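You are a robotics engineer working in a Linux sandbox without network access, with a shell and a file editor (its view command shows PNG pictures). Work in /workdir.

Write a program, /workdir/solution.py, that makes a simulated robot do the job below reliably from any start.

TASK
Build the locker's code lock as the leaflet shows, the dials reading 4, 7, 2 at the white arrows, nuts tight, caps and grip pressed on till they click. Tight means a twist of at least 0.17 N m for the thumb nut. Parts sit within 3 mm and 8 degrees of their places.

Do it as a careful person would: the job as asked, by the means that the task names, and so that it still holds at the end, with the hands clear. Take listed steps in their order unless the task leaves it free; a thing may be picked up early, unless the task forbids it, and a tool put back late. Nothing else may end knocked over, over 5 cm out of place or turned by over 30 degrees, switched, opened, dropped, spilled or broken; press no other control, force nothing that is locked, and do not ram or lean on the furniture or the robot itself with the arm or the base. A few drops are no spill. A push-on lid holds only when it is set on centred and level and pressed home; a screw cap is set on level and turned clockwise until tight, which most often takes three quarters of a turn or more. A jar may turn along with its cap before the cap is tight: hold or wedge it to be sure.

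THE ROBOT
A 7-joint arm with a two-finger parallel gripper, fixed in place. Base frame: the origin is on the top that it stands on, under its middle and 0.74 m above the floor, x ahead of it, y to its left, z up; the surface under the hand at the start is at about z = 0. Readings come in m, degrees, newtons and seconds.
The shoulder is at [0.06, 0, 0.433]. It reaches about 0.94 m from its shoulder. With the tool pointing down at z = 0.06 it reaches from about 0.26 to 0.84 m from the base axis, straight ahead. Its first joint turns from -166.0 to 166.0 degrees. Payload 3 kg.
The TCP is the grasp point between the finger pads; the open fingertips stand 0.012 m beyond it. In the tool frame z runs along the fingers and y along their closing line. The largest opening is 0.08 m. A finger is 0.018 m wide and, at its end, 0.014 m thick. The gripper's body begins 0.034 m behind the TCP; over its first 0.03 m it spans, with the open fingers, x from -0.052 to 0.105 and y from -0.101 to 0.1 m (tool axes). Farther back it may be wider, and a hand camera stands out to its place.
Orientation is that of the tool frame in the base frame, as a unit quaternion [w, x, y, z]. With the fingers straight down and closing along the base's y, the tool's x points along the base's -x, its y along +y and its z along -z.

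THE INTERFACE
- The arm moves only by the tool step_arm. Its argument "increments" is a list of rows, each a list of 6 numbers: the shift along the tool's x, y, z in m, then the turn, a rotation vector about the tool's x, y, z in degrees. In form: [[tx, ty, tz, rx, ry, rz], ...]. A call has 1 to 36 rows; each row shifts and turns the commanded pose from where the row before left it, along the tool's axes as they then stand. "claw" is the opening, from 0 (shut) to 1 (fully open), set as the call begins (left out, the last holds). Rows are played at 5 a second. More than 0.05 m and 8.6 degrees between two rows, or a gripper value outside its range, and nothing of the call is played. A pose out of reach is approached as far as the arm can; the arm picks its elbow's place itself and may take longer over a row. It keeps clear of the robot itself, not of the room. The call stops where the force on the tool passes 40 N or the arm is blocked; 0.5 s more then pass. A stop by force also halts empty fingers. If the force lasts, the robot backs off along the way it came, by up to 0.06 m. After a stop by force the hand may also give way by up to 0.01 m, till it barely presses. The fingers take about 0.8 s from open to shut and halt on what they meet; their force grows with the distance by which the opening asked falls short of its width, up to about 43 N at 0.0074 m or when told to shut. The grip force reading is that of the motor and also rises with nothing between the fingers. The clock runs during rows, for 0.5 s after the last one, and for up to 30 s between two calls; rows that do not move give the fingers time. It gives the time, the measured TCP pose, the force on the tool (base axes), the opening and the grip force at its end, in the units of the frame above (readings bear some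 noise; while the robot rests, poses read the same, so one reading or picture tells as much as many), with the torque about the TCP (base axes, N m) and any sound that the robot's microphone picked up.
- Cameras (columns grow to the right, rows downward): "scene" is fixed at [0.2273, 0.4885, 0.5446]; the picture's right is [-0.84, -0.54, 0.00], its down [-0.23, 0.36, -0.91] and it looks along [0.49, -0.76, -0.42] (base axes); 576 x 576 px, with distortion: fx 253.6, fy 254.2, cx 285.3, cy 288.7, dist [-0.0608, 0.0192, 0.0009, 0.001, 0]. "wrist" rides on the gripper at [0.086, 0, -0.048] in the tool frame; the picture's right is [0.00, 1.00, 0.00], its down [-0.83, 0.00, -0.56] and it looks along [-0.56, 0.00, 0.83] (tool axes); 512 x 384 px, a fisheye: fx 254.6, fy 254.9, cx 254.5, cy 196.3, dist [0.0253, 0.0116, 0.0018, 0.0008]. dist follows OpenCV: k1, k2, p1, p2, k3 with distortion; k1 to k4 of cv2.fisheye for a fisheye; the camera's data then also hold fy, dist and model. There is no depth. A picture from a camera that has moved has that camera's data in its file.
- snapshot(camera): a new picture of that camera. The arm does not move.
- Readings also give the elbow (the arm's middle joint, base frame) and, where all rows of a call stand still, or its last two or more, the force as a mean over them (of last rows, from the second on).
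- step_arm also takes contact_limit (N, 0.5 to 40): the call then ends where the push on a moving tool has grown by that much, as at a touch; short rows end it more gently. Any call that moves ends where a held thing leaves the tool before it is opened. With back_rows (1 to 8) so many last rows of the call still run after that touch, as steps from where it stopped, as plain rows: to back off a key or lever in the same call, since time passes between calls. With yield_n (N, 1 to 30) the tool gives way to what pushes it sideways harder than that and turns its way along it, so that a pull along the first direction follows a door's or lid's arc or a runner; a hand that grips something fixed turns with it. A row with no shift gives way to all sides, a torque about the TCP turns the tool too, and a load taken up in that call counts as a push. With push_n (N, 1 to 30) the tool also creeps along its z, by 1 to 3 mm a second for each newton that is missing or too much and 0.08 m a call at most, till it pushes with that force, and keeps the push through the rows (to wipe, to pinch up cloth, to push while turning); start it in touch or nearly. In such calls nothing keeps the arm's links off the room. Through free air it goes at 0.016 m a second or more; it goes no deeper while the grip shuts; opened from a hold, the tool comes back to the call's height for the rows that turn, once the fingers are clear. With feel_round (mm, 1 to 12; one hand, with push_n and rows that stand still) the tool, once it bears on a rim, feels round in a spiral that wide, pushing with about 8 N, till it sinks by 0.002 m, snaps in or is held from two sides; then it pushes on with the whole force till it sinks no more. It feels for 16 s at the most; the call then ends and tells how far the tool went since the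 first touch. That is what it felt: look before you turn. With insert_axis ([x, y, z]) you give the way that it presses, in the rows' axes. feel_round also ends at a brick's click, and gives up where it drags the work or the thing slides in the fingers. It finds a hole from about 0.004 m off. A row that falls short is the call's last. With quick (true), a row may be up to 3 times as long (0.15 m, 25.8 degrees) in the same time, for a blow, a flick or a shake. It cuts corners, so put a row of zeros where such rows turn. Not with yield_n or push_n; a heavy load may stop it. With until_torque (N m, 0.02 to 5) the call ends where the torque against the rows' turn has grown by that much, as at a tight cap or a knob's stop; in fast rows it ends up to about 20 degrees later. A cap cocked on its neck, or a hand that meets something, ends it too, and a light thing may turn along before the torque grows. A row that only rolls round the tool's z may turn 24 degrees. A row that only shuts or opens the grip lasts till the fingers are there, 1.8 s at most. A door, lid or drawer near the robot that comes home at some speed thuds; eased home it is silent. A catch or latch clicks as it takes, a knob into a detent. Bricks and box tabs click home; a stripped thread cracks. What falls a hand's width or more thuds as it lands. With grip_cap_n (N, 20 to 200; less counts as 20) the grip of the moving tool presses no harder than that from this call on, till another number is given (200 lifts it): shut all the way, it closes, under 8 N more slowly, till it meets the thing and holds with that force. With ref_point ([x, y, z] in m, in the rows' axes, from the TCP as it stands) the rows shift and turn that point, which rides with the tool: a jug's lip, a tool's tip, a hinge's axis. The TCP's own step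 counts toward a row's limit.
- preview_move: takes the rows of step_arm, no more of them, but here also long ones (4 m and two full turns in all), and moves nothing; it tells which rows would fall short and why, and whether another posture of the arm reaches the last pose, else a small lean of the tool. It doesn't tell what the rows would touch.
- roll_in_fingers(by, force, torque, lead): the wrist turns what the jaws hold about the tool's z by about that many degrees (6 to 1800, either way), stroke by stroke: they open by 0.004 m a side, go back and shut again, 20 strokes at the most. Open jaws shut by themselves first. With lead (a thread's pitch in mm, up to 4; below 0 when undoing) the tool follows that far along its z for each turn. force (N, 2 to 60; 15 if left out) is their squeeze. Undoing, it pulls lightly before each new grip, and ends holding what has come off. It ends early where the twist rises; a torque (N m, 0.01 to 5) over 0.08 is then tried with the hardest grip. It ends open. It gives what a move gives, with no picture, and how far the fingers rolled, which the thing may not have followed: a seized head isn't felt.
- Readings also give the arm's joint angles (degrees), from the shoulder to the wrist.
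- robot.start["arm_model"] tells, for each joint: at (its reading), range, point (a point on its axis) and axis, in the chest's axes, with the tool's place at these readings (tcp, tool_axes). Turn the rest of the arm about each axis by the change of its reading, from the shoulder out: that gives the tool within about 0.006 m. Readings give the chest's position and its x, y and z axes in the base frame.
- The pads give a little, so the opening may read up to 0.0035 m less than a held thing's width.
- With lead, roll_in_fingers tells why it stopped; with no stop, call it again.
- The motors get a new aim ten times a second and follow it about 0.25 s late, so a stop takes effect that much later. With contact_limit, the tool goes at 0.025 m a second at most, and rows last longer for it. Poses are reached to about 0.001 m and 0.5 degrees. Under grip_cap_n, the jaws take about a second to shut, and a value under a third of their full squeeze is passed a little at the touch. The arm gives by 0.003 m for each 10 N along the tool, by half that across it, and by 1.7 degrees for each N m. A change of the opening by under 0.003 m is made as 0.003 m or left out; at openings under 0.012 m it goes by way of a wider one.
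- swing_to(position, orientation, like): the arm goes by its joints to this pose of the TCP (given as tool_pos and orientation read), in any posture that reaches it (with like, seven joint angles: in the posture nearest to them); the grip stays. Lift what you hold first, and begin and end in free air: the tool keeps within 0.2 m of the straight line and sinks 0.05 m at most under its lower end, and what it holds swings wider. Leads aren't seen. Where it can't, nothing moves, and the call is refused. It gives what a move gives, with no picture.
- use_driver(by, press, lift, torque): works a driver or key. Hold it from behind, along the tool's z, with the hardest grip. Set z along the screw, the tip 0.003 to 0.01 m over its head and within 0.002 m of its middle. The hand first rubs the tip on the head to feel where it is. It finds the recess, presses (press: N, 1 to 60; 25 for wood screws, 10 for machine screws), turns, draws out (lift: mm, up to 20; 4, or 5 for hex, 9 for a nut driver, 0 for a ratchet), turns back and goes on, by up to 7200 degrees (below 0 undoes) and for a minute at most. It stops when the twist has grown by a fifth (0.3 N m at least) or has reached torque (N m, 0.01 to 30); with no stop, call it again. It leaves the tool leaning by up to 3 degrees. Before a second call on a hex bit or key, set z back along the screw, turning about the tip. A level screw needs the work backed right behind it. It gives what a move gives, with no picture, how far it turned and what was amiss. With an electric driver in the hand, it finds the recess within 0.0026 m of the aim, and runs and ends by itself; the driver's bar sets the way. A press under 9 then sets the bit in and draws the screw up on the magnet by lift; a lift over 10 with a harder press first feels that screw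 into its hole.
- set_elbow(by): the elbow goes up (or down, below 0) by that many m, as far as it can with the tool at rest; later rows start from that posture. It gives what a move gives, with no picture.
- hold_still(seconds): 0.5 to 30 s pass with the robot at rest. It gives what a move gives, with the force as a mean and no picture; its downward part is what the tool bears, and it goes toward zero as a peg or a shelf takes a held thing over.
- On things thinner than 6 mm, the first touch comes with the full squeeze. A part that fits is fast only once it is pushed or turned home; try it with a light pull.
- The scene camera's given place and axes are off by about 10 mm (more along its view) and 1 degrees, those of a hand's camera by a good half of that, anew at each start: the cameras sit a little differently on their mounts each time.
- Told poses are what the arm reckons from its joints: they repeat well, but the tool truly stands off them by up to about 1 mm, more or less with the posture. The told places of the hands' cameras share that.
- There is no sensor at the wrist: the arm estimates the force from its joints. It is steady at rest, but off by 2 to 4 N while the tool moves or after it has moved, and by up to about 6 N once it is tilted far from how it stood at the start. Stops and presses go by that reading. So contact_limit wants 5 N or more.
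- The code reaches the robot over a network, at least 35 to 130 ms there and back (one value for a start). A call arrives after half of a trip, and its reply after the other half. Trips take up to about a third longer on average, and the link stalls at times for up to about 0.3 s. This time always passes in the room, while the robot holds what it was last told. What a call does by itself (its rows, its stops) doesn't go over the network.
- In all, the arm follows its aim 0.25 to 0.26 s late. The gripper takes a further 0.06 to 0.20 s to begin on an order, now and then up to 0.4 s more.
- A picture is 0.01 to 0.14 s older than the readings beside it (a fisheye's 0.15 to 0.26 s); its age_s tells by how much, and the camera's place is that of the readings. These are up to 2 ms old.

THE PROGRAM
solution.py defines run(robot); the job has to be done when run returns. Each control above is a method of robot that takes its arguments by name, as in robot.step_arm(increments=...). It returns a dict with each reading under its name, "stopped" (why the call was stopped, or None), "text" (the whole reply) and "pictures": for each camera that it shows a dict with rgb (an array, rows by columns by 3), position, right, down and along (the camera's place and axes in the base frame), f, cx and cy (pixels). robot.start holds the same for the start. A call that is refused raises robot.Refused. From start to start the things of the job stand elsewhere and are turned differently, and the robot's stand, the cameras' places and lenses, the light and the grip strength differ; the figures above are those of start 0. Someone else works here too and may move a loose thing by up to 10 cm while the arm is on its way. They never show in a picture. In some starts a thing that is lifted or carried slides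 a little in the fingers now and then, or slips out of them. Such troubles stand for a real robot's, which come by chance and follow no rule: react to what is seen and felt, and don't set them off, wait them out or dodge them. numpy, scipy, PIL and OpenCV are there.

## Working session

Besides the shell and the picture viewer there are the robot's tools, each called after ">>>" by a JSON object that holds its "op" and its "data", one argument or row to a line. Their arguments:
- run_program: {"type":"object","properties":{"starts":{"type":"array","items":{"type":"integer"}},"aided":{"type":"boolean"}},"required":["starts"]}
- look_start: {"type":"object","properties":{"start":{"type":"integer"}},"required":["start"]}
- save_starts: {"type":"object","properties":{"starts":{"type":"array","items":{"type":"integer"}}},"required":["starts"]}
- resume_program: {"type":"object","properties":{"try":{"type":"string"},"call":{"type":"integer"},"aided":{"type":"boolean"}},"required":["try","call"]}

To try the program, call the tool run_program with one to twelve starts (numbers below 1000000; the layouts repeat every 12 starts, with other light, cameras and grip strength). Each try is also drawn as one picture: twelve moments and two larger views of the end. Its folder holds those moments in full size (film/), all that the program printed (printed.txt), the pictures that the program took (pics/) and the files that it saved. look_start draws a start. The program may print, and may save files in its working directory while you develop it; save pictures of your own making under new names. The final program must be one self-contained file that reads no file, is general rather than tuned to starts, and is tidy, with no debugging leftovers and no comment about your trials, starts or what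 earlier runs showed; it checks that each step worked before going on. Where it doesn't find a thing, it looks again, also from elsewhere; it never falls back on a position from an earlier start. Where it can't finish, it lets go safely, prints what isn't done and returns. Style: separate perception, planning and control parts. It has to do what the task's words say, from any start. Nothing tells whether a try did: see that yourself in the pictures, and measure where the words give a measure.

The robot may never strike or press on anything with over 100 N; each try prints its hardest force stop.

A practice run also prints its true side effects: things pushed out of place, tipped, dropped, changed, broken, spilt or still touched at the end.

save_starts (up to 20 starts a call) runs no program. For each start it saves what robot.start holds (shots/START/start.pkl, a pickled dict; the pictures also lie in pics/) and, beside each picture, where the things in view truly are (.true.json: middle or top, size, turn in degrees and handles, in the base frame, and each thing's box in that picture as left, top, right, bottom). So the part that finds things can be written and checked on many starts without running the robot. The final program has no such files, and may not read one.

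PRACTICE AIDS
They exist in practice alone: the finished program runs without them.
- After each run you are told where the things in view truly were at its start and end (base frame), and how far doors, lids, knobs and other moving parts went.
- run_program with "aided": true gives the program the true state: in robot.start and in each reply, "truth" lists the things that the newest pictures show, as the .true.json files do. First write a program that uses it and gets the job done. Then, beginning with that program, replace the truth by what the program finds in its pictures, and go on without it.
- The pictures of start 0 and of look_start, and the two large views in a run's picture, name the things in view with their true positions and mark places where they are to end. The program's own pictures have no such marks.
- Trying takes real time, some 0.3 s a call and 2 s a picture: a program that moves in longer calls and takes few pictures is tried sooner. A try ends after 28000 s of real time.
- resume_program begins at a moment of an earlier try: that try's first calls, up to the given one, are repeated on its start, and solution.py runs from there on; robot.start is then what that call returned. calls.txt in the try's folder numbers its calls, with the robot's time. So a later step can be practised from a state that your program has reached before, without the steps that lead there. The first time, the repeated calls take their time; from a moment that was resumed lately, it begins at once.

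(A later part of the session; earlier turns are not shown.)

```bash
cd /workdir && cat build.sh && cat src/a_geometry.py && cat src/b_models.py
```

```text
#!/bin/bash
# build.sh [extra dev file]
cd /workdir; cat src/[a-z]_*.py $@ > solution.py
"""Builds the locker's code lock as its leaflet shows.

Lengths are in mm and angles in degrees; a pose is a 4 x 4 matrix. The door's frame has its
origin under the door's middle, on the work board, x along the row of dials and -y towards
the bolt's tongue. A part's frame has its origin in the middle of its underside.
"""
import itertools

import cv2
import numpy as np
from scipy.spatial.transform import Rotation

CODE = (4, 7, 2)


class Unfinished(Exception):
    """A step could not be done."""


# ============================================================================ geometry

inverse = np.linalg.inv
length = np.linalg.norm


def shift(x=0.0, y=0.0, z=0.0):
    pose = np.eye(4)
    pose[:3, 3] = x, y, z
    return pose


def turn(x=0.0, y=0.0, z=0.0):
    pose = np.eye(4)
    pose[:3, :3] = cv2.Rodrigues(np.radians([x, y, z]).astype(float))[0]
    return pose


def twist(values):
    """The pose for a shift followed by a rotation vector."""
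    return shift(*values[:3]) @ turn(*values[3:])


def untwist(pose):
    return np.r_[pose[:3, 3], Rotation.from_matrix(pose[:3, :3]).as_rotvec(degrees=True)]


def carry(pose, points):
    return np.asarray(points, float) @ pose[:3, :3].T + pose[:3, 3]


def wrap(angle, period=360.0):
    return (angle + period / 2) % period - period / 2


def yaw_of(pose):
    return np.degrees(np.arctan2(pose[1, 0], pose[0, 0]))


def tilt_of(pose):
    return np.degrees(np.arccos(np.clip(pose[2, 2], -1, 1)))


def circle(radius, z=0.0, count=24, start=0.0, end=360.0):
    angles = np.radians(start + (end - start) * (np.arange(count) + 0.5) / count)
    return np.c_[radius * np.cos(angles), radius * np.sin(angles), np.full(count, z)]


def rectangle(x0, x1, y0, y1):
    return [(x0, y0), (x1, y0), (x1, y1), (x0, y1), (x0, y0)]


class Shape:
    """A rigid thing: the edges that show in pictures, and the solids that hide and hit."""

    def __init__(self, spacing=1.2):
        self.spacing = spacing
        self.points = np.zeros((0, 3))
        self.tangents = np.zeros((0, 3))
        self.faces = np.zeros((0, 2, 3))
        self.sharp = np.zeros(0, bool)
        self.blocks = []
        self.barrels = []

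    def _add(self, points, tangents, one_face, other_face, sharp):
        faces = np.stack([np.broadcast_to(face, points.shape) for face in (one_face, other_face)], 1)
        self.points = np.vstack([self.points, points])
        self.tangents = np.vstack([self.tangents, np.broadcast_to(tangents, points.shape)])
        self.faces = np.vstack([self.faces, faces])
        self.sharp = np.r_[self.sharp, [sharp] * len(points)]

    def _between(self, start, end):
        start, end = np.array(start, float), np.array(end, float)
        span = length(end - start)
        count = max(1, round(span / self.spacing))
        margin = min(0.8 / span, 0.3)
        along = margin + (1 - 2 * margin) * (np.arange(count)[:, None] + 0.5) / count
        return start + (end - start) * along, (end - start) / span

    def line(self, corners, face):
        """Edges in a face whose outward normal is given."""
        for start, end in zip(corners[:-1], corners[1:]):
            self._add(*self._between(start, end), face, face, True)
        return self

    def outline(self, corners, z, bottom=None, sharp=True):
        """The edges of a level face, anticlockwise, and the foot of the walls under it."""
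        for start, end in zip(corners[:-1], corners[1:]):
            points, tangent = self._between((*start, z), (*end, z))
            wall = (tangent[1], -tangent[0], 0)
            self._add(points, tangent, wall, (0, 0, 1), sharp)
            if bottom is not None:
                self._add(points + (0, 0, bottom - z), tangent, wall, (0, 0, -1), False)
        return self

    def ring(self, radius, z, at=(0, 0), slopes=((0, 1), (0, 1)), sharp=True, arc=(0, 360)):
        """A circular edge; slopes are the normals (outward, upward) of its two faces."""
        count = max(12, round(np.radians(arc[1] - arc[0]) * radius / self.spacing))
        outward = circle(1, 0, count, *arc)
        faces = [outward * out + (0, 0, up) for out, up in slopes]
        self._add(outward * radius + (*at, z), np.cross((0, 0, 1), outward), *faces, sharp)
        return self

    def barrel(self, radius, bottom, top, chamfer=0.0, at=(0, 0), arc=(0, 360)):
        """An upright cylinder with a chamfered top."""
        self.barrels.append((*at, radius, bottom, top - chamfer))
        self.ring(radius, bottom, at, ((1, 0), (0, -1)), False, arc)
        if chamfer:
            self.ring(radius, top - chamfer, at, ((1, 0), (1, 1)), False, arc)
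            return self.ring(radius - chamfer, top, at, ((1, 1), (0, 1)), False, arc)
        return self.ring(radius, top, at, ((1, 0), (0, 1)), True, arc)

    def block(self, x0, x1, y0, y1, z0, z1):
        self.blocks.append((np.array([x0, y0, z0], float), np.array([x1, y1, z1], float)))
        return self

    def edges(self, eye):
        """Points and directions of the edges that show from the eye."""
        facing = np.einsum('nfk,nk->nf', self.faces, eye - self.points) > 0
        shown = np.where(self.sharp, facing.any(1), facing[:, 0] != facing[:, 1])
        points, tangents = [self.points[shown]], [self.tangents[shown]]
        for x, y, radius, bottom, top in self.barrels:
            distance = np.hypot(eye[0] - x, eye[1] - y)
            if distance < 2 * radius:
                continue
            for side in (-1, 1):
                angle = np.arctan2(eye[1] - y, eye[0] - x) + side * np.arccos(radius / distance)
                foot = x + radius * np.cos(angle), y + radius * np.sin(angle)
                line, tangent = self._between((*foot, bottom), (*foot, top))
                points.append(line)
                tangents.append(np.broadcast_to(tangent, line.shape))
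        points, tangents = np.vstack(points), np.vstack(tangents)
        seen = ~self.hides(eye, points, -0.3)
        return points[seen], tangents[seen]

    def hides(self, eye, points, grow):
        """Which points lie behind the solids, grown by a margin, as seen from the eye."""
        rays = eye - points
        rays = np.where(np.abs(rays) < 1e-9, 1e-9, rays)
        hidden = np.zeros(len(points), bool)
        for low, high in self.blocks:
            one, other = (low - grow - points) / rays, (high + grow - points) / rays
            enter, leave = np.minimum(one, other).max(1), np.maximum(one, other).min(1)
            hidden |= np.maximum(enter, 0) < np.minimum(leave, 1)
        for x, y, radius, bottom, top in self.barrels:
            offsets = points[:, :2] - (x, y)
            a = (rays[:, :2] ** 2).sum(1)
            b = (offsets * rays[:, :2]).sum(1)
            root = np.sqrt(np.maximum(b * b - a * ((offsets ** 2).sum(1) - (radius + grow) ** 2), 0))
            one, other = (bottom - grow - points[:, 2]) / rays[:, 2], (top + grow - points[:, 2]) / rays[:, 2]
            enter = np.maximum((-b - root) / a, np.minimum(one, other))
            leave = np.minimum((-b + root) / a, np.maximum(one, other))
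            hidden |= np.maximum(enter, 0) < np.minimum(leave, 1)
        return hidden

    def distance(self, points):
        """How far each point lies outside the solids (below zero: inside)."""
        nearest = np.full(len(points), np.inf)
        beyond = [np.maximum(low - points, points - high) for low, high in self.blocks]
        for x, y, radius, bottom, top in self.barrels:
            beyond.append(np.c_[np.hypot(points[:, 0] - x, points[:, 1] - y) - radius,
                                np.maximum(bottom - points[:, 2], points[:, 2] - top)])
        for gaps in beyond:
            nearest = np.minimum(nearest, length(np.maximum(gaps, 0), axis=1) + np.minimum(gaps.max(1), 0))
        return nearest

    def skin(self, spacing):
        """Points spread over the solids' surfaces."""
        def steps(low, high):
            return np.linspace(low, high, 1 + max(1, int(np.ceil((high - low) / spacing))))

        points = []
        for low, high in self.blocks:
            grid = np.array(list(itertools.product(*map(steps, low, high))))
            points.append(grid[((grid == low) | (grid == high)).any(1)])
        for x, y, radius, bottom, top in self.barrels:
            count = max(8, int(2 * np.pi * radius / spacing))
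            points += [circle(radius, z, count) + (x, y, 0) for z in steps(bottom, top)]
        return np.vstack(points)


# ============================================================================ the things

CASE_FLOOR, CASE_TOP, COVER_TOP, PIN_TOP, STUD_TOP = 17.0, 29.5, 37.5, 60.0, 49.0
PINS = [(-50.0, 2.0), (0.0, 2.0), (50.0, 2.0)]
STUDS = [(-96.0, -7.0), (96.0, -7.0)]
POST = (25.0, 8.7)
POST_TOP, POST_SHOULDER = 33.0, 22.5
BOARD = (-420.0, 420.0, -135.0, 195.0)
FINGER_TIP, FINGER_HALF_WIDTH, FULL_OPENING = 12.0, 9.0, 80.0


def door_shape():
    shape = Shape(3.0).block(-129, 129, -74, 74, 0, 13.5)
    shape.outline(rectangle(-129.8, 129.8, -74.7, 74.7), 12.6, bottom=0, sharp=False)
    shape.outline(rectangle(-45, 45, 41, 59), 14.3)
    shape.outline([(-13, -37), (-13, -34), (-84, -34), (-84, 20), (84, 20), (84, -34), (13, -34),
                   (13, -37), (108, -37), (108, 23), (-108, 23), (-108, -37), (-13, -37)], CASE_TOP)
    shape.line([(x, y, CASE_FLOOR) for x, y in rectangle(-84, 84, -34, 20)[1:]], (0, 0, 1))
    shape.block(-108, 108, -37, 23, 13.5, CASE_FLOOR)
    for wall in ((-108, -13, -37, -34), (13, 108, -37, -34), (-108, 108, 20, 23),
                 (-108, -84, -37, 23), (84, 108, -37, 23)):
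        shape.block(*wall, CASE_FLOOR, CASE_TOP)
    for pin in PINS:
        shape.barrel(3, CASE_FLOOR, PIN_TOP, 1, pin)
    for stud in STUDS:
        shape.barrel(3, CASE_TOP, STUD_TOP, 1, stud)
    return shape


def bolt_shape():
    shape = Shape(1.6).block(-66, 66, 3.7, 13.7, 0, 9).block(-12, 12, -24, 3.7, 0, 9)
    shape.outline([(-12, 3.7), (-12, -24), (12, -24), (12, 3.7), (66, 3.7), (66, 13.7), (-66, 13.7),
                   (-66, 3.7), (-12, 3.7)], 9, bottom=0)
    for x, _ in PINS:
        shape.block(x - 3, x + 3, 13.7, 23.6, 0, 7)
        shape.outline([(x + 3, 14.5), (x + 3, 23.6), (x - 3, 23.6), (x - 3, 14.5)], 7)
    return shape.barrel(5, 9, POST_SHOULDER, 0, POST).barrel(3.5, POST_SHOULDER, POST_TOP, 1, POST)


def wheel_shape():
    shape = Shape().barrel(17, 0, 7, arc=(-75, 255)).barrel(7, 7, 33, 0.8).ring(3.25, 33)
    shape.outline([(-4.1, -16.5), (-4.1, -10), (4.1, -10), (4.1, -16.5)], 7)
    return shape.block(-1.2, 1.2, -9.1, 9.1, 7, 31)


def cover_shape():
    shape = Shape(2.2).block(-108, 108, -29, 29, 0, 8)
    shape.outline(rectangle(-108, 108, -29, 29), 8, bottom=0).outline(rectangle(19, 31, -26, -11), 8)
    for x, _ in PINS:
        shape.ring(10, 8, (x, 10))
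        shape.outline([(x - 4.8, -23.2), (x + 4.8, -23.2), (x, -11.8), (x - 4.8, -23.2)], 8)
    for x, _ in STUDS:
        shape.ring(3.4, 8, (x, 1))
    return shape


def dial_shape():
    shape = Shape().barrel(21, 0, 10.5)
    for digit in range(10):
        slot = carry(turn(z=36 * digit), [(-1.6, -7.3, 10.5), (-1.6, -9.9, 10.5), (1.6, -9.9, 10.5), (1.6, -7.3, 10.5)])
        shape.line(slot, (0, 0, 1))
    return shape


def leaflet_shape():
    """The sheet, in a frame on its lower edge whose y runs up the sheet."""
    return Shape(5.0).outline(rectangle(-210, 210, 0, 293), 0).block(-210, 210, 0, 293, -40, 0)


def finger_shape(opening):
    """The fingers in the tool's frame, with the edges of the pads that face the camera."""
    shape = Shape()
    for side in (-1, 1):
        inner, back, outer = (side * (opening / 2 + depth) for depth in (0.0, 9.3, 14.3))
        shape.line([(7, inner, 11.4), (7, outer, 11.4), (7, outer, -5)], (1, 0, 0))
        shape.line([(7, back, 11.4), (7, back, -5)], (1, 0, 0))
        for near, far, top, bottom in ((0, 14, -6.5, 11), (9, 20, -14, -6), (12, 26, -23, -14), (12, 26, -36, -23)):
            shape.block(-7, 6.8, *sorted((side * (opening / 2 + near), side * (opening / 2 + far))), top, bottom)
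    return shape


def hand_shape(opening):
    """The room that the hand takes up, in the tool's frame."""
    shape = Shape()
    for side in (-1, 1):
        for near, far, top, bottom in ((0, 14.5, -6, FINGER_TIP), (5, 20, -14, -6), (8, 27, -36, -14)):
            shape.block(-FINGER_HALF_WIDTH, FINGER_HALF_WIDTH,
                        *sorted((side * (opening / 2 + near), side * (opening / 2 + far))), top, bottom)
    shape.block(-22, 22, -102, 102, -50, -34).block(-33, 33, -102, 102, -110, -50)
    return shape.block(-52, 105, -25, 25, -100, -36).barrel(60, -250, -100)


class Kind:
    """One kind of loose part.

    face is the height of the level face by which it is found, and period the turn after
    which it looks the same (0 for a round part). rests are the heights that it may lie at.
    It is held at grasp_at, with the fingertips at the height tips and the jaws closing across
    width, the hand heading within play of one of the headings.
    """

    def __init__(self, name, shape, count, face, colour, width, tips=1.0, period=0, rests=(0.0,),
                 grasp_at=((0.0, 0.0),), headings=(0,), play=180):
        self.name, self.shape, self.count, self.face, self.colour = name, shape, count, face, colour
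        self.width, self.tips, self.period, self.rests = width, tips, period, rests
        self.grasp_at, self.headings, self.play = grasp_at, headings, play
        self.skin = shape.skin(4.0)
        self.height = self.skin[:, 2].max()
        self.radius = length(self.skin[:, :2], axis=1).max()


DOOR = door_shape()
LEAFLET = leaflet_shape()
LEAFLET_LEAN = 65.0
COVER = Kind('cover', cover_shape(), 1, 8, 'dark', 58, 0.7, 360, (8.0, 0.0),
             ((0, 0), (-22, 0), (22, 0)), (0, 180), 0)
BOLT = Kind('bolt', bolt_shape(), 1, 9, 'grey', 24, 0.7, 360, (6.0, 0.0), ((0, -13),), (90, 270), 0)
DIAL = Kind('dial', dial_shape(), 3, 10.5, 'white', 42, 1.5, 360)
WHEEL = Kind('wheel', wheel_shape(), 3, 7, 'brass', 14, 16, 360, headings=(90, 270), play=20)
NUT = Kind('thumb nut', Shape().barrel(12.2, 0, 12, 1.1).ring(3.15, 12), 2, 12, 'grey', 24, 1.5)
CAP = Kind('cap', Shape().barrel(10.15, 0, 11.8, 1.3), 3, 11, 'dark', 20, 2.0)
GRIP = Kind('grip', Shape().barrel(7.9, 0, 16.1, 1.3), 1, 15, 'red', 16, 4.0)
KINDS = (COVER, BOLT, DIAL, WHEEL, NUT, CAP, GRIP)


class Part:
    """A part and its pose in the base frame."""

    def __init__(self, kind, pose, quality=1.0):
        self.kind, self.pose, self.quality = kind, pose, quality

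    @property
    def place(self):
        return self.pose[:3, 3]
```

```bash
cd /workdir && cat src/c_perception.py && cat dev/off.py && cat dev/base.py && ls dev runs shots
```

```text
# ============================================================================ perception

class Picture:
    """A picture, its lens, and the pose of its camera in the base frame."""

    def __init__(self, data, opening=None):
        self.data = data
        self.opening = opening
        self.told = shift(*(1000 * np.array(data['position'])))
        self.told[:3, :3] = Rotation.from_matrix(np.c_[data['right'], data['down'], data['along']]).as_matrix()
        self.pose = self.told
        self.tool = None
        self.image = cv2.GaussianBlur(np.float32(data['rgb']), (0, 0), 0.7)
        steps = length(self.image[:, 1:] - self.image[:, :-1], axis=2)
        self.grain = max(float(np.median(steps)), 1.0)

    def project(self, points):
        """Pixels of points that are given in the camera's frame."""
        data, k = self.data, self.data['dist']
        x, y, z = np.moveaxis(points, -1, 0)
        if data['model'] == 'fisheye':
            across = np.maximum(np.hypot(x, y), 1e-9)
            angle = np.arctan2(across, z)
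            scale = angle * np.polyval([*k[::-1], 1], angle ** 2) / across
            u, v = x * scale, y * scale
        else:
            x, y = x / np.maximum(z, 1e-3), y / np.maximum(z, 1e-3)
            r2 = np.minimum(x * x + y * y, 9)
            scale = np.polyval([k[4], k[1], k[0], 1], r2)
            u = x * scale + 2 * k[2] * x * y + k[3] * (r2 + 2 * x * x)
            v = y * scale + 2 * k[3] * x * y + k[2] * (r2 + 2 * y * y)
        return np.stack([data['f'] * u + data['cx'], data['fy'] * v + data['cy']], -1)

    def pixels(self, points):
        """Pixels of points that are given in the base frame."""
        return self.project(carry(inverse(self.pose), points))

    def covers(self, pixels):
        rows, columns = self.image.shape[:2]
        u, v = np.moveaxis(pixels, -1, 0)
        inside = (u > 3) & (u < columns - 4) & (v > 3) & (v < rows - 4)
        if self.data['model'] == 'fisheye':
            inside &= (np.hypot(u - columns / 2, v - rows / 2) < 0.54 * columns) & (v < 0.93 * rows)
        return inside

    def sample(self, pixels):
        pixels = np.clip(pixels, -9, 9999).astype(np.float32)
        return cv2.remap(self.image, pixels[..., 0], pixels[..., 1], cv2.INTER_CUBIC, borderMode=cv2.BORDER_REPLICATE)

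    def shows(self, points):
        """Which points of the base frame lie in the picture, clear of the fingers."""
        shown = self.covers(self.pixels(points))
        if self.tool is not None:
            in_tool = inverse(self.tool)
            shown &= ~finger_shape(self.opening).hides(carry(in_tool, self.eye), carry(in_tool, points), 1.5)
        return shown

    def colours(self, points):
        """The colours at those points of the base frame that show."""
        points = points[self.shows(points)]
        return self.sample(self.pixels(points)[None])[0] if len(points) else np.zeros((0, 3))

    def plan(self, frame, box, step):
        """The picture laid onto a box in the frame's x, y plane, and where that is valid."""
        x, y = np.meshgrid(np.arange(box[0], box[1], step), np.arange(box[2], box[3], step))
        points = carry(frame, np.stack([x, y, np.zeros_like(x)], -1))
        return self.sample(self.pixels(points)), self.shows(points.reshape(-1, 3)).reshape(x.shape)

    def edge_near(self, pixels, normals, window):
        """How far along its normal the likeliest edge lies from each pixel, and how clear it is."""
        offsets = np.arange(-window - 0.75, window + 0.76, 0.25)
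        probes = pixels[:, None] + offsets[None, :, None] * normals[:, None]
        sideways = np.c_[-normals[:, 1], normals[:, 0]][:, None]
        profile = sum(self.sample(probes + side * sideways) for side in (-1, 0, 1)) / 3
        slope = length(profile[:, 4:] - profile[:, :-4], axis=2)
        offsets = offsets[3:-3]
        before, middle, after = slope[:, :-2], slope[:, 1:-1], slope[:, 2:]
        merit = np.where((middle >= before) & (middle > after), np.sqrt(middle), 0) * np.exp(-(offsets / window) ** 2)
        best = np.arange(len(pixels)), merit.argmax(1)
        bend = np.minimum(before[best] - 2 * middle[best] + after[best], -1e-6)
        offset = offsets[best[1]] + 0.25 * np.clip(0.5 * (before[best] - after[best]) / bend, -1, 1)
        clarity = np.clip((middle[best] / self.grain - 1.2) / 3, 0, 1)
        return offset, np.where(merit[best] > 0, clarity, 0)

    @property
    def eye(self):
        return self.pose[:3, 3]


class Sighting:
    """A shape in a picture; placing gives its pose in the camera's frame for the unknowns."""

    def __init__(self, picture, shape, placing, screens=()):
        self.picture, self.shape, self.placing = picture, shape, placing
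        self.screens = [(other, inverse(pose) @ picture.pose) for other, pose in screens]

    def match(self, unknowns, window):
        """Pairs the shape's visible edge points with the edges in the picture."""
        pose = self.placing(unknowns)
        points, tangents = self.shape.edges(inverse(pose)[:3, 3])
        in_camera = carry(pose, points)
        pixels = self.picture.project(in_camera)
        along = self.picture.project(carry(pose, points + 0.1 * tangents)) - pixels
        seen = self.picture.covers(pixels) & (length(along, axis=1) > 0.01)
        for other, camera in self.screens:
            seen &= ~other.hides(camera[:3, 3], carry(camera, in_camera), 0.6)
        self.points = points[seen]
        self.normals = np.c_[-along[seen, 1], along[seen, 0]] / length(along[seen], axis=1)[:, None]
        offsets, self.clarity = np.zeros((2, 0))
        if seen.any():
            offsets, self.clarity = self.picture.edge_near(pixels[seen], self.normals, window)
        self.found = pixels[seen] + offsets[:, None] * self.normals

    def misses(self, unknowns):
        pixels = self.picture.project(carry(self.placing(unknowns), self.points))
        return ((pixels - self.found) * self.normals).sum(1)

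    def quality(self, unknowns):
        """The share of the visible edges that the picture bears out."""
        self.match(unknowns, 2.0)
        return float((self.clarity * np.exp(-self.misses(unknowns) ** 2 / 1.2)).sum() / max(len(self.points), 25))


def align(sightings, spreads, windows):
    """The unknowns, expected near zero within their spreads, that lay the shapes on their edges."""
    spreads = np.array(spreads, float)
    unknowns = np.zeros(len(spreads))
    for window in windows:
        for sighting in sightings:
            sighting.match(unknowns, window)

        def misses(values):
            return np.concatenate([sighting.misses(values) for sighting in sightings])

        now = misses(unknowns)
        slopes = np.stack([(misses(unknowns + nudge) - now) * 1e3 for nudge in np.eye(len(spreads)) * 1e-3], 1)
        trust = np.concatenate([sighting.clarity for sighting in sightings])
        step = np.zeros(len(spreads))
        for _ in range(8):
            weights = trust / (1 + ((now + slopes @ step) / max(0.45, window / 4)) ** 2)
            step = np.linalg.solve(slopes.T @ (slopes * weights[:, None]) + np.diag(spreads ** -2),
                                   -slopes.T @ (weights * now) - unknowns / spreads ** 2)
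        unknowns = unknowns + step
    return unknowns


def finger_screen(picture):
    return [(finger_shape(picture.opening), picture.tool)]


def refine(picture, shape, pose, spreads, windows=(4, 3, 2, 1.5, 1.5), screens=(), pivot=None):
    """Fits a shape's pose to a wrist picture; spreads go with the axes of the pivot's frame."""
    pivot = pose if pivot is None else pivot
    seen_pivot, in_pivot = inverse(picture.pose) @ pivot, inverse(pivot) @ pose
    sighting = Sighting(picture, shape, lambda values: seen_pivot @ twist(values) @ in_pivot,
                        finger_screen(picture) + list(screens))
    unknowns = align([sighting], spreads, windows)
    return pivot @ twist(unknowns) @ in_pivot, sighting.quality(unknowns)


def edge_quality(picture, shape, pose, screens=()):
    seen = inverse(picture.pose) @ pose
    return Sighting(picture, shape, lambda _: seen, finger_screen(picture) + list(screens)).quality(None)


def correlate(image, kernel):
    return cv2.filter2D(image, -1, np.float32(kernel), borderType=cv2.BORDER_CONSTANT)


def peaks(scores, count, spacing, least):
    """Rows and columns of the highest scores that stand apart."""
    scores = scores.copy()
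    for _ in range(count):
        row, column = np.unravel_index(scores.argmax(), scores.shape)
        if scores[row, column] < least:
            return
        yield row, column
        cv2.circle(scores, (int(column), int(row)), int(spacing), -1.0, -1)


def search_outline(picture, points, tangents, frame, box, step, yaws, count, least):
    """Poses in the frame's plane at which a flat outline matches the picture's edges."""
    reach = int(length(points[:, :2], axis=1).max() / step) + 2
    image, valid = picture.plan(frame, np.array(box) + reach * step * np.array([-1, 1, -1, 1]), step)
    image = cv2.GaussianBlur(image, (0, 0), 0.7)
    dx, dy = (cv2.Sobel(image, -1, *order, scale=1 / 8) for order in ((1, 0), (0, 1)))
    norm = valid / ((dx * dx + dy * dy).sum(2) + (2.0 * picture.grain) ** 2)
    fields = np.float32((dx * dx - dy * dy).sum(2) * norm), np.float32(2 * (dx * dy).sum(2) * norm)
    scores = []
    for yaw in yaws:
        cells = tuple(np.rint(carry(turn(z=yaw), points)[:, 1::-1] / step).astype(int).T + reach)
        doubled = 2 * (np.arctan2(tangents[:, 1], tangents[:, 0]) + np.radians(yaw + 90))
        score = 0
        for field, weights in zip(fields, (np.cos(doubled), np.sin(doubled))):
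            kernel = np.zeros((2 * reach + 1,) * 2)
            np.add.at(kernel, cells, weights / len(points))
            score = score + correlate(field, kernel)[reach:-reach, reach:-reach]
        scores.append(score)
    scores = np.array(scores)
    return [frame @ shift(box[0] + column * step, box[2] + row * step) @ turn(z=yaws[scores[:, row, column].argmax()])
            for row, column in peaks(scores.max(0), count, 12 / step, least)]


def spot_door(picture, box):
    """The likeliest pose of the door in a box of the base frame, by its teal plate, with a score."""
    step, reach = 4.0, 44
    image, valid = picture.plan(shift(z=28), box, step)
    red, green, blue = np.moveaxis(image, -1, 0)
    teal = np.float32(np.clip(((green + blue) / 2 - red) / (image.mean(2) + 10) * 4 - 0.4, 0, 1) * valid)
    x, y = np.meshgrid(*[np.arange(-reach, reach + 1) * step] * 2)
    best = (-1.0, None)
    for yaw in range(0, 360, 5):
        u, v, _ = np.moveaxis(carry(turn(z=-yaw), np.stack([x, y, 0 * x], -1)), -1, 0)
        plate, around = (abs(u) < 130) & (abs(v) < 75), (abs(u) < 150) & (abs(v) < 95)
        grey = ((abs(u) < 108) & (abs(v + 7) < 30)) | ((abs(u) < 45) & (abs(v - 50) < 9))
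        areas = plate & ~grey, grey, around & ~plate
        scores = correlate(teal, sum(weight * area / area.sum() for weight, area in zip((1, -0.4, -0.8), areas)))
        row, column = np.unravel_index(scores.argmax(), scores.shape)
        if scores[row, column] > best[0]:
            best = scores[row, column], shift(box[0] + column * step, box[2] + row * step, 12) @ turn(z=yaw)
    return best[1], float(best[0])


def calibrate(pictures, door, mount):
    """The door's pose and the camera's pose in the tool's frame, from views of door and fingers."""
    def door_at(values):
        return door @ twist([*values[6:9], 0, 0, values[9]])

    def placing(tool):
        return lambda values: inverse(tool @ mount @ twist(values[:6])) @ door_at(values)

    sightings = [Sighting(picture, DOOR, placing(picture.tool), finger_screen(picture)) for picture in pictures]
    fingers = [Sighting(picture, finger_shape(picture.opening), lambda values: inverse(mount @ twist(values[:6])))
               for picture in pictures]
    unknowns = align(sightings + fingers, [5, 5, 5, 1, 1, 1, 10, 10, 5, 3], (12, 9, 6, 4, 3, 2, 1.5, 1.5))
    return door_at(unknowns), mount @ twist(unknowns[:6]), min(sighting.quality(unknowns) for sighting in sightings)


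def dial_face(step):
    """A drawing of the dial's digits, ink as one, as seen from above with y along the rows."""
    size = int(44 / step)
    face = np.zeros((size, size), np.float32)
    for digit in range(10):
        glyph = np.zeros((90, 80), np.uint8)
        cv2.putText(glyph, str(digit), (10, 75), cv2.FONT_HERSHEY_SIMPLEX, 2.6, 255, 9)
        left, top, width, height = cv2.boundingRect(glyph)
        scale = 7.7 / height
        to_dial = turn(z=36 * digit) @ shift(y=-15.6) @ np.diag([scale * 0.92, -scale, 1, 1])
        to_face = shift(22 / step, 22 / step) @ np.diag([1 / step, 1 / step, 1, 1]) @ to_dial
        warp = (to_face @ shift(-left - width / 2, -top - height / 2))[:2, [0, 1, 3]]
        face += cv2.warpAffine(cv2.GaussianBlur(np.float32(glyph) / 255, (0, 0), 4), warp, (size, size))
    return face


def read_dial(picture, pose, screens=()):
    """The dial's pose turned to match its digits, and by how much that beats any other reading."""
    step, radii = 0.25, np.arange(11.5, 20, 0.5)
    points = np.stack([circle(radius, DIAL.face, 360) for radius in radii])
    cells = np.float32((points[..., :2] + 22) / step)
    model = cv2.remap(dial_face(step), cells[..., 0], cells[..., 1], cv2.INTER_LINEAR)
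    points = carry(pose, points.reshape(-1, 3))
    shown = picture.shows(points)
    for shape, at in screens:
        shown &= ~shape.hides(carry(inverse(at), picture.eye), carry(inverse(at), points), 0.5)
    shown = shown.reshape(model.shape)
    light = picture.sample(picture.pixels(points).reshape(*model.shape, 2)).mean(2)
    nearby = cv2.blur(np.tile(light * shown, 3), (45, 99)) / (cv2.blur(np.tile(1.0 * shown, 3), (45, 99)) + 1e-6)
    ink = (1 - light / np.maximum(nearby[:, 360:720], 1)) * shown
    ink -= (ink.sum(1) / np.maximum(shown.sum(1), 1))[:, None] * shown
    model -= model.mean(1, keepdims=True)
    scores = np.fft.irfft(np.fft.rfft(ink) * np.conj(np.fft.rfft(model))).sum(0)
    scores /= length(ink) * length(model) * np.sqrt(shown.mean()) + 1e-6
    best = int(scores.argmax())
    return pose @ turn(z=best), scores[best] - scores[abs(wrap(np.arange(360) - best)) > 18].max()


def find_notch(picture, pose, screens=()):
    """The wheel's pose turned to match its notch, and by how much that beats any other turn."""
    notch = Shape(0.8).outline([(-4.1, -16.5), (-4.1, -10), (4.1, -10), (4.1, -16.5)], 7).barrel(7, 7, 33)
    notch.points, notch.tangents, notch.faces, notch.sharp = (
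        values[notch.sharp & (notch.points[:, 2] < 8)] for values in (notch.points, notch.tangents, notch.faces, notch.sharp))
    yaws = np.arange(0, 360, 3)
    scores = np.array([edge_quality(picture, notch, pose @ turn(z=yaw), screens) for yaw in yaws])
    best = yaws[scores.argmax()]
    return pose @ turn(z=best), scores.max() - scores[abs(wrap(yaws - best)) > 40].max()


import glob,pickle,sys,time,json
from PIL import Image
for f in sorted(glob.glob('/workdir/src/[a-z]_*.py')): exec(compile(open(f).read(),f,'exec'))
M0=shift(86,0,-47.15);M0[:3,:3]=Rotation.from_matrix([[0,-.8268,-.5625],[1,0,0],[0,-.5625,.8268]]).as_matrix()
def wp(data,opening=80,mount=None):
    p=Picture(data,opening);p.tool=p.told@inverse(M0);p.pose=p.tool@(M0 if mount is None else mount);return p
def L(run,n,mount=None):
    d=pickle.load(open(f'/workdir/runs/{run}/{n}.pkl','rb'));return wp(d['r']['pictures']['wrist'],d['last']['opening']*1000,mount)
def draw(p,items,scale=3,at=None,size=(400,300)):
    if at is not None:
        c=p.pixels(np.array(at,float));M=np.array([[scale,0,size[0]/2-c[0]*scale],[0,scale,size[1]/2-c[1]*scale]])
    else: M=np.array([[scale,0,0],[0,scale,0.]]);size=tuple(int(v*scale) for v in p.image.shape[1::-1])
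    im=cv2.warpAffine(p.data['rgb'],M,tuple(size),flags=cv2.INTER_CUBIC)
    for sh,T in items:
        P,_=sh.edges(carry(inverse(T),p.eye));uv=p.pixels(carry(T,P))
        for u in uv@M[:,:2].T+M[:,2]:
            if np.all(np.abs(u)<1e4):cv2.circle(im,(int(u[0]*16),int(u[1]*16)),11,(255,0,255),-1,cv2.LINE_AA,4)
    return im
def sheet(ims,cols,name='/tmp/l1.png'):
    ims=list(ims);ims+=[ims[0]*0]*(-len(ims)%cols)
    Image.fromarray(np.vstack([np.hstack(ims[i:i+cols]) for i in range(0,len(ims),cols)])).save(name)
np.set_printoptions(precision=2,suppress=True,linewidth=160)
import numpy as np, pickle, cv2
from scipy.spatial.transform import Rotation as Rot

def quat_to_R(q):
    return Rot.from_quat([q[1], q[2], q[3], q[0]]).as_matrix()
def R_to_quat(R):
    x, y, z, w = Rot.from_matrix(R).as_quat()
    return [float(w), float(x), float(y), float(z)]
def Rz(d): return Rot.from_euler('z', d, degrees=True).as_matrix()
def Ry(d): return Rot.from_euler('y', d, degrees=True).as_matrix()
def Rx(d): return Rot.from_euler('x', d, degrees=True).as_matrix()
DOWN = np.diag([-1., 1., -1.])
CAM_P = np.array([0.086, 0, -0.048])

class Arm:
    def __init__(s, robot):
        s.robot = robot
        s.r = robot.start
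        s.p = np.array(s.r['tool_pos']); s.R = quat_to_R(s.r['orientation'])
        s.n = 0
    def take(s, r):
        s.r = r
        return r
    def meas(s):
        return np.array(s.r['tool_pos']), quat_to_R(s.r['orientation'])
    def rows(s, p0, R0, p, R, step=0.045, turn=8.0):
        rv = Rot.from_matrix(R0.T @ R).as_rotvec()
        n = max(1, int(np.ceil(np.linalg.norm(p - p0) / step)), int(np.ceil(np.degrees(np.linalg.norm(rv)) / turn)))
        out = []
        for i in range(n):
            Ri = R0 @ Rot.from_rotvec(rv * i / n).as_matrix()
            out.append([float(v) for v in np.r_[Ri.T @ (p - p0) / n, np.degrees(rv) / n]])
        return out
    def go(s, p, R=None, step=0.04, turn=8.0, rest=0, **kw):
        p = np.array(p, float)
        p0, R0 = s.meas()
        R = R0 if R is None else R
        rows = s.rows(p0, R0, p, R, step, turn) + [[0.] * 6] * rest
        for i in range(0, len(rows), 36):
            r = s.take(s.robot.step_arm(increments=rows[i:i + 36], **kw))
            if r['stopped']: print('STOPPED', r['stopped']); break
        return r
    def snap(s, name, cam='wrist'):
        r = s.robot.snapshot(camera=cam)
        pickle.dump({'r': r, 'last': {k: v for k, v in s.r.items() if k != 'pictures'}}, open(name + '.pkl', 'wb'))
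        return r
dev:
base.py
cam.py
e1.py
fit.py
off.py

runs:
002_start1
003_start5
004_start5
005_start5
006_start5

shots:
0
1
10
11
2
3
4
5
6
7
8
9
```

>>> {"op": "look_start", "data": {
  "start": 5
}}

```text
time: 0.0
tool_pos: [0.3251, 0.3597, 0.2936]
orientation: [-0.001, 0.0, 1.0, 0.0]
wrist_force: [0.0, 0.0, 0.0]
torque: [0.0, 0.0, 0.0]
opening: 0.08
gripper_force: 0.1
joint angles: [51.1, -4.2, 2.5, 146.5, 0.3, 37.8, 53.3]
elbow: [0.0942, 0.048, 0.7539]
chest position: [0.0001, -0.0001, 0.4331]
chest axes: [[1.0, 0.0004, 0.0], [-0.0004, 1.0, 0.0], [0.0, 0.0, 1.0]]
pictures: runs/007_start5/pics/000_scene.png, runs/007_start5/pics/000_wrist.png
```

```bash
cd /workdir && cat dev/e1.py | head -80; ls runs/005_start5 runs/004_start5 shots/5 shots/5/pics; cat shots/5/pics/*scene.true.json | head -c 2500
```

```text
def run(robot):
    import os
    print(os.getcwd(), os.path.exists('/workdir/NOTES.md'))
    a = Arm(robot)
    def show(t):
        r = a.r
        print(t, r['time'], np.round(np.array(r['tool_pos'])*1000,1), r['orientation'], r['wrist_force'], r.get('mean force'), r['torque'])
    def cam():
        c = robot.snapshot(camera='wrist')['pictures']['wrist']
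        R = np.stack([c['right'], c['down'], c['along']], 1); M = np.array([[0,-.8268,-.5625],[1,0,0],[0,-.5625,.8268]])
        print('   cam->tcp', np.round((c['position'] - R @ M.T @ CAM_P) * 1000, 2), c['along'], c['age_s'])
    cam(); show('start')
    a.go([0.3, 0.45, 0.2], DOWN, rest=0); show('go'); cam()
    for i in range(3):
        a.take(robot.step_arm(increments=[[0]*6])); show('zero'); cam()
    a.take(robot.hold_still(seconds=1)); show('hold'); cam()
    for i in range(4):
        a.take(robot.step_arm(increments=[[0.0003,0,0,0,0,0]])); show('x-0.3')
    cam()
    for i in range(4):
        a.take(robot.step_arm(increments=[[0,0.005,0,0,0,0]])); show('y+5')
    cam()
    for i in range(4):
        a.take(robot.step_arm(increments=[[0,-0.005,0,0,0,0]]+[[0]*6]*2)); show('y-5')
    cam()
    for i in range(3):
        a.take(robot.step_arm(increments=[[0,0,0.02,0,0,0]]+[[0]*6]*2)); show('z-20')
    cam()
    # touch the board with shut fingers
    a.go([0.17, 0.45, 0.14], DOWN, claw=0.1); a.go([0.17, 0.45, 0.035], DOWN, rest=2); show('above'); cam()
    a.take(robot.step_arm(increments=[[0,0,0.001,0,0,0]]*18, contact_limit=5)); show('touch'); print(a.r['text']); cam()
    a.take(robot.step_arm(increments=[[0]*6]*3)); show('zero')
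    for i in range(4):
        a.take(robot.step_arm(increments=[[0,0,0.001,0,0,0]]+[[0]*6]*2)); show('press')
    for i in range(2):
        a.take(robot.step_arm(increments=[[0]*6]*3)); show('zero')
    for i in range(7):
        a.take(robot.step_arm(increments=[[0,0,-0.001,0,0,0]]+[[0]*6]*2)); show('up')
    a.go([0.17, 0.45, 0.14], DOWN)
runs/004_start5:
bolt.pkl
calls.txt
cover.pkl
dial.pkl
door.pkl
doorL.pkl
doorR.pkl
film
film.png
leaf0.pkl
leaf1.pkl
leaf2.pkl
leaf3.pkl
leaf4.pkl
leaf5.pkl
leaf6.pkl
leaf7.pkl
leaf8.pkl
leaf9.pkl
nut.pkl
pics
printed.txt
solution.py
wheels.pkl

runs/005_start5:
bolt0.pkl
bolt180.pkl
bolt90.pkl
calls.txt
cap.pkl
claw0.pkl
claw25.pkl
claw50.pkl
cover180.pkl
cover90.pkl
dial0.pkl
dial180.pkl
dial90.pkl
door0.pkl
door1.pkl
door10.pkl
door11.pkl
door2.pkl
door3.pkl
door4.pkl
door5.pkl
door6.pkl
door7.pkl
door8.pkl
door9.pkl
film
film.png
nut.pkl
pics
printed.txt
solution.py
wheel-20.pkl
wheel160.pkl
wheel250.pkl
wheel70.pkl
wheeltop.pkl

shots/5:
pics
start.pkl

shots/5/pics:
000_scene.json
000_scene.png
000_scene.true.json
000_wrist.json
000_wrist.png
000_wrist.true.json
{"time_s": 0.0, "things": [{"name": "small locker door", "centre": [0.273, 0.451, 0.042], "size": [0.26, 0.15, 0.06], "yaw": -90.0, "tilt": 0, "foot_top_z": [0.012, 0.072], "box": [194, 272, 301, 377]}, {"name": "lock bolt", "centre": [0.395, 0.766, 0.035], "size": [0.132, 0.048, 0.033], "yaw": -90.0, "tilt": 0, "foot_top_z": [0.018, 0.051], "box": [82, 369, 143, 430]}, {"name": "lock cover", "centre": [0.427, 0.191, 0.024], "size": [0.216, 0.058, 0.008], "yaw": -90.0, "tilt": 0, "foot_top_z": [0.02, 0.028], "box": [234, 216, 286, 261]}, {"name": "notched wheel", "centre": [0.234, 0.641, 0.029], "size": [0.034, 0.033, 0.033], "yaw": -40.0, "tilt": 0, "foot_top_z": [0.012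, 0.045], "box": [204, 383, 221, 401]}, {"name": "number dial", "centre": [0.333, 0.261, 0.018], "size": [0.042, 0.04, 0.012], "yaw": -70.0, "tilt": 0, "foot_top_z": [0.012, 0.024], "box": [266, 256, 280, 268]}, {"name": "notched wheel", "centre": [0.304, 0.641, 0.029], "size": [0.034, 0.033, 0.033], "yaw": -125.0, "tilt": 0, "foot_top_z": [0.012, 0.045], "box": [182, 367, 198, 383]}, {"name": "number dial", "centre": [0.333, 0.191, 0.018], "size": [0.042, 0.04, 0.012], "yaw": -170.0, "tilt": 0, "foot_top_z": [0.012, 0.024], "box": [279, 242, 292, 254]}, {"name": "notched wheel", "centre": [0.373, 0.641, 0.029], "size": [0.034, 0.033, 0.033], "yaw": 10.0, "tilt": 0, "foot_top_z": [0.012, 0.045], "box": [161, 350, 177, 366]}, {"name": "number dial", "centre": [0.333, 0.121, 0.018], "size": [0.042, 0.04, 0.012], "yaw": 40.0, "tilt": 0, "foot_top_z": [0.012, 0.024], "box": [290, 230, 302, 241]}, {"name": "dial cap", "centre": [0.258, 0.261, 0.019], "size": [0.021, 0.021, 0.013], "yaw": -90.0, "tilt": 0, "foot_top_z": [0.012, 0.025], "box": [290, 267, 297, 275]}, {"name": "dial cap", "centre": [0.258, 0.201, 0.019], "size": [0.021, 0.021, 0.013], "yaw": -90.0, "tilt": 0, "foot_top_z": [0.012, 0.025], "box": [301, 256, 307, 262]}, {"name": "dial cap", "centre": [0.258, 0.141, 0.019], "size": [0.021, 0.021, 0.013], "yaw": -90.0, "tilt": 0, "foot_top_z": [0.012, 0.025], "box": [310, 244, 317, 250]}, {"name": "thumb nut", "centre": [0.314, 0.721, 0.019], "size": [0.024, 0.023, 0.013], "yaw": -90.0, "tilt": 0, "foot_top_z": [0.012, 0.025], "box": [152, 397, 167, 411]}, {"name": "thumb nut", "centre": [0.314, 0.786, 0.019], "size": [0.024, 0.023, 0.013], "yaw": -90.0, "tilt": 0, "foot_top_z": [0.012, 0.025], "box": [126, 426, 142, 441]}, {"name": "bolt grip", "centre": [0.244, 0.721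, 0.021], "size": 
```

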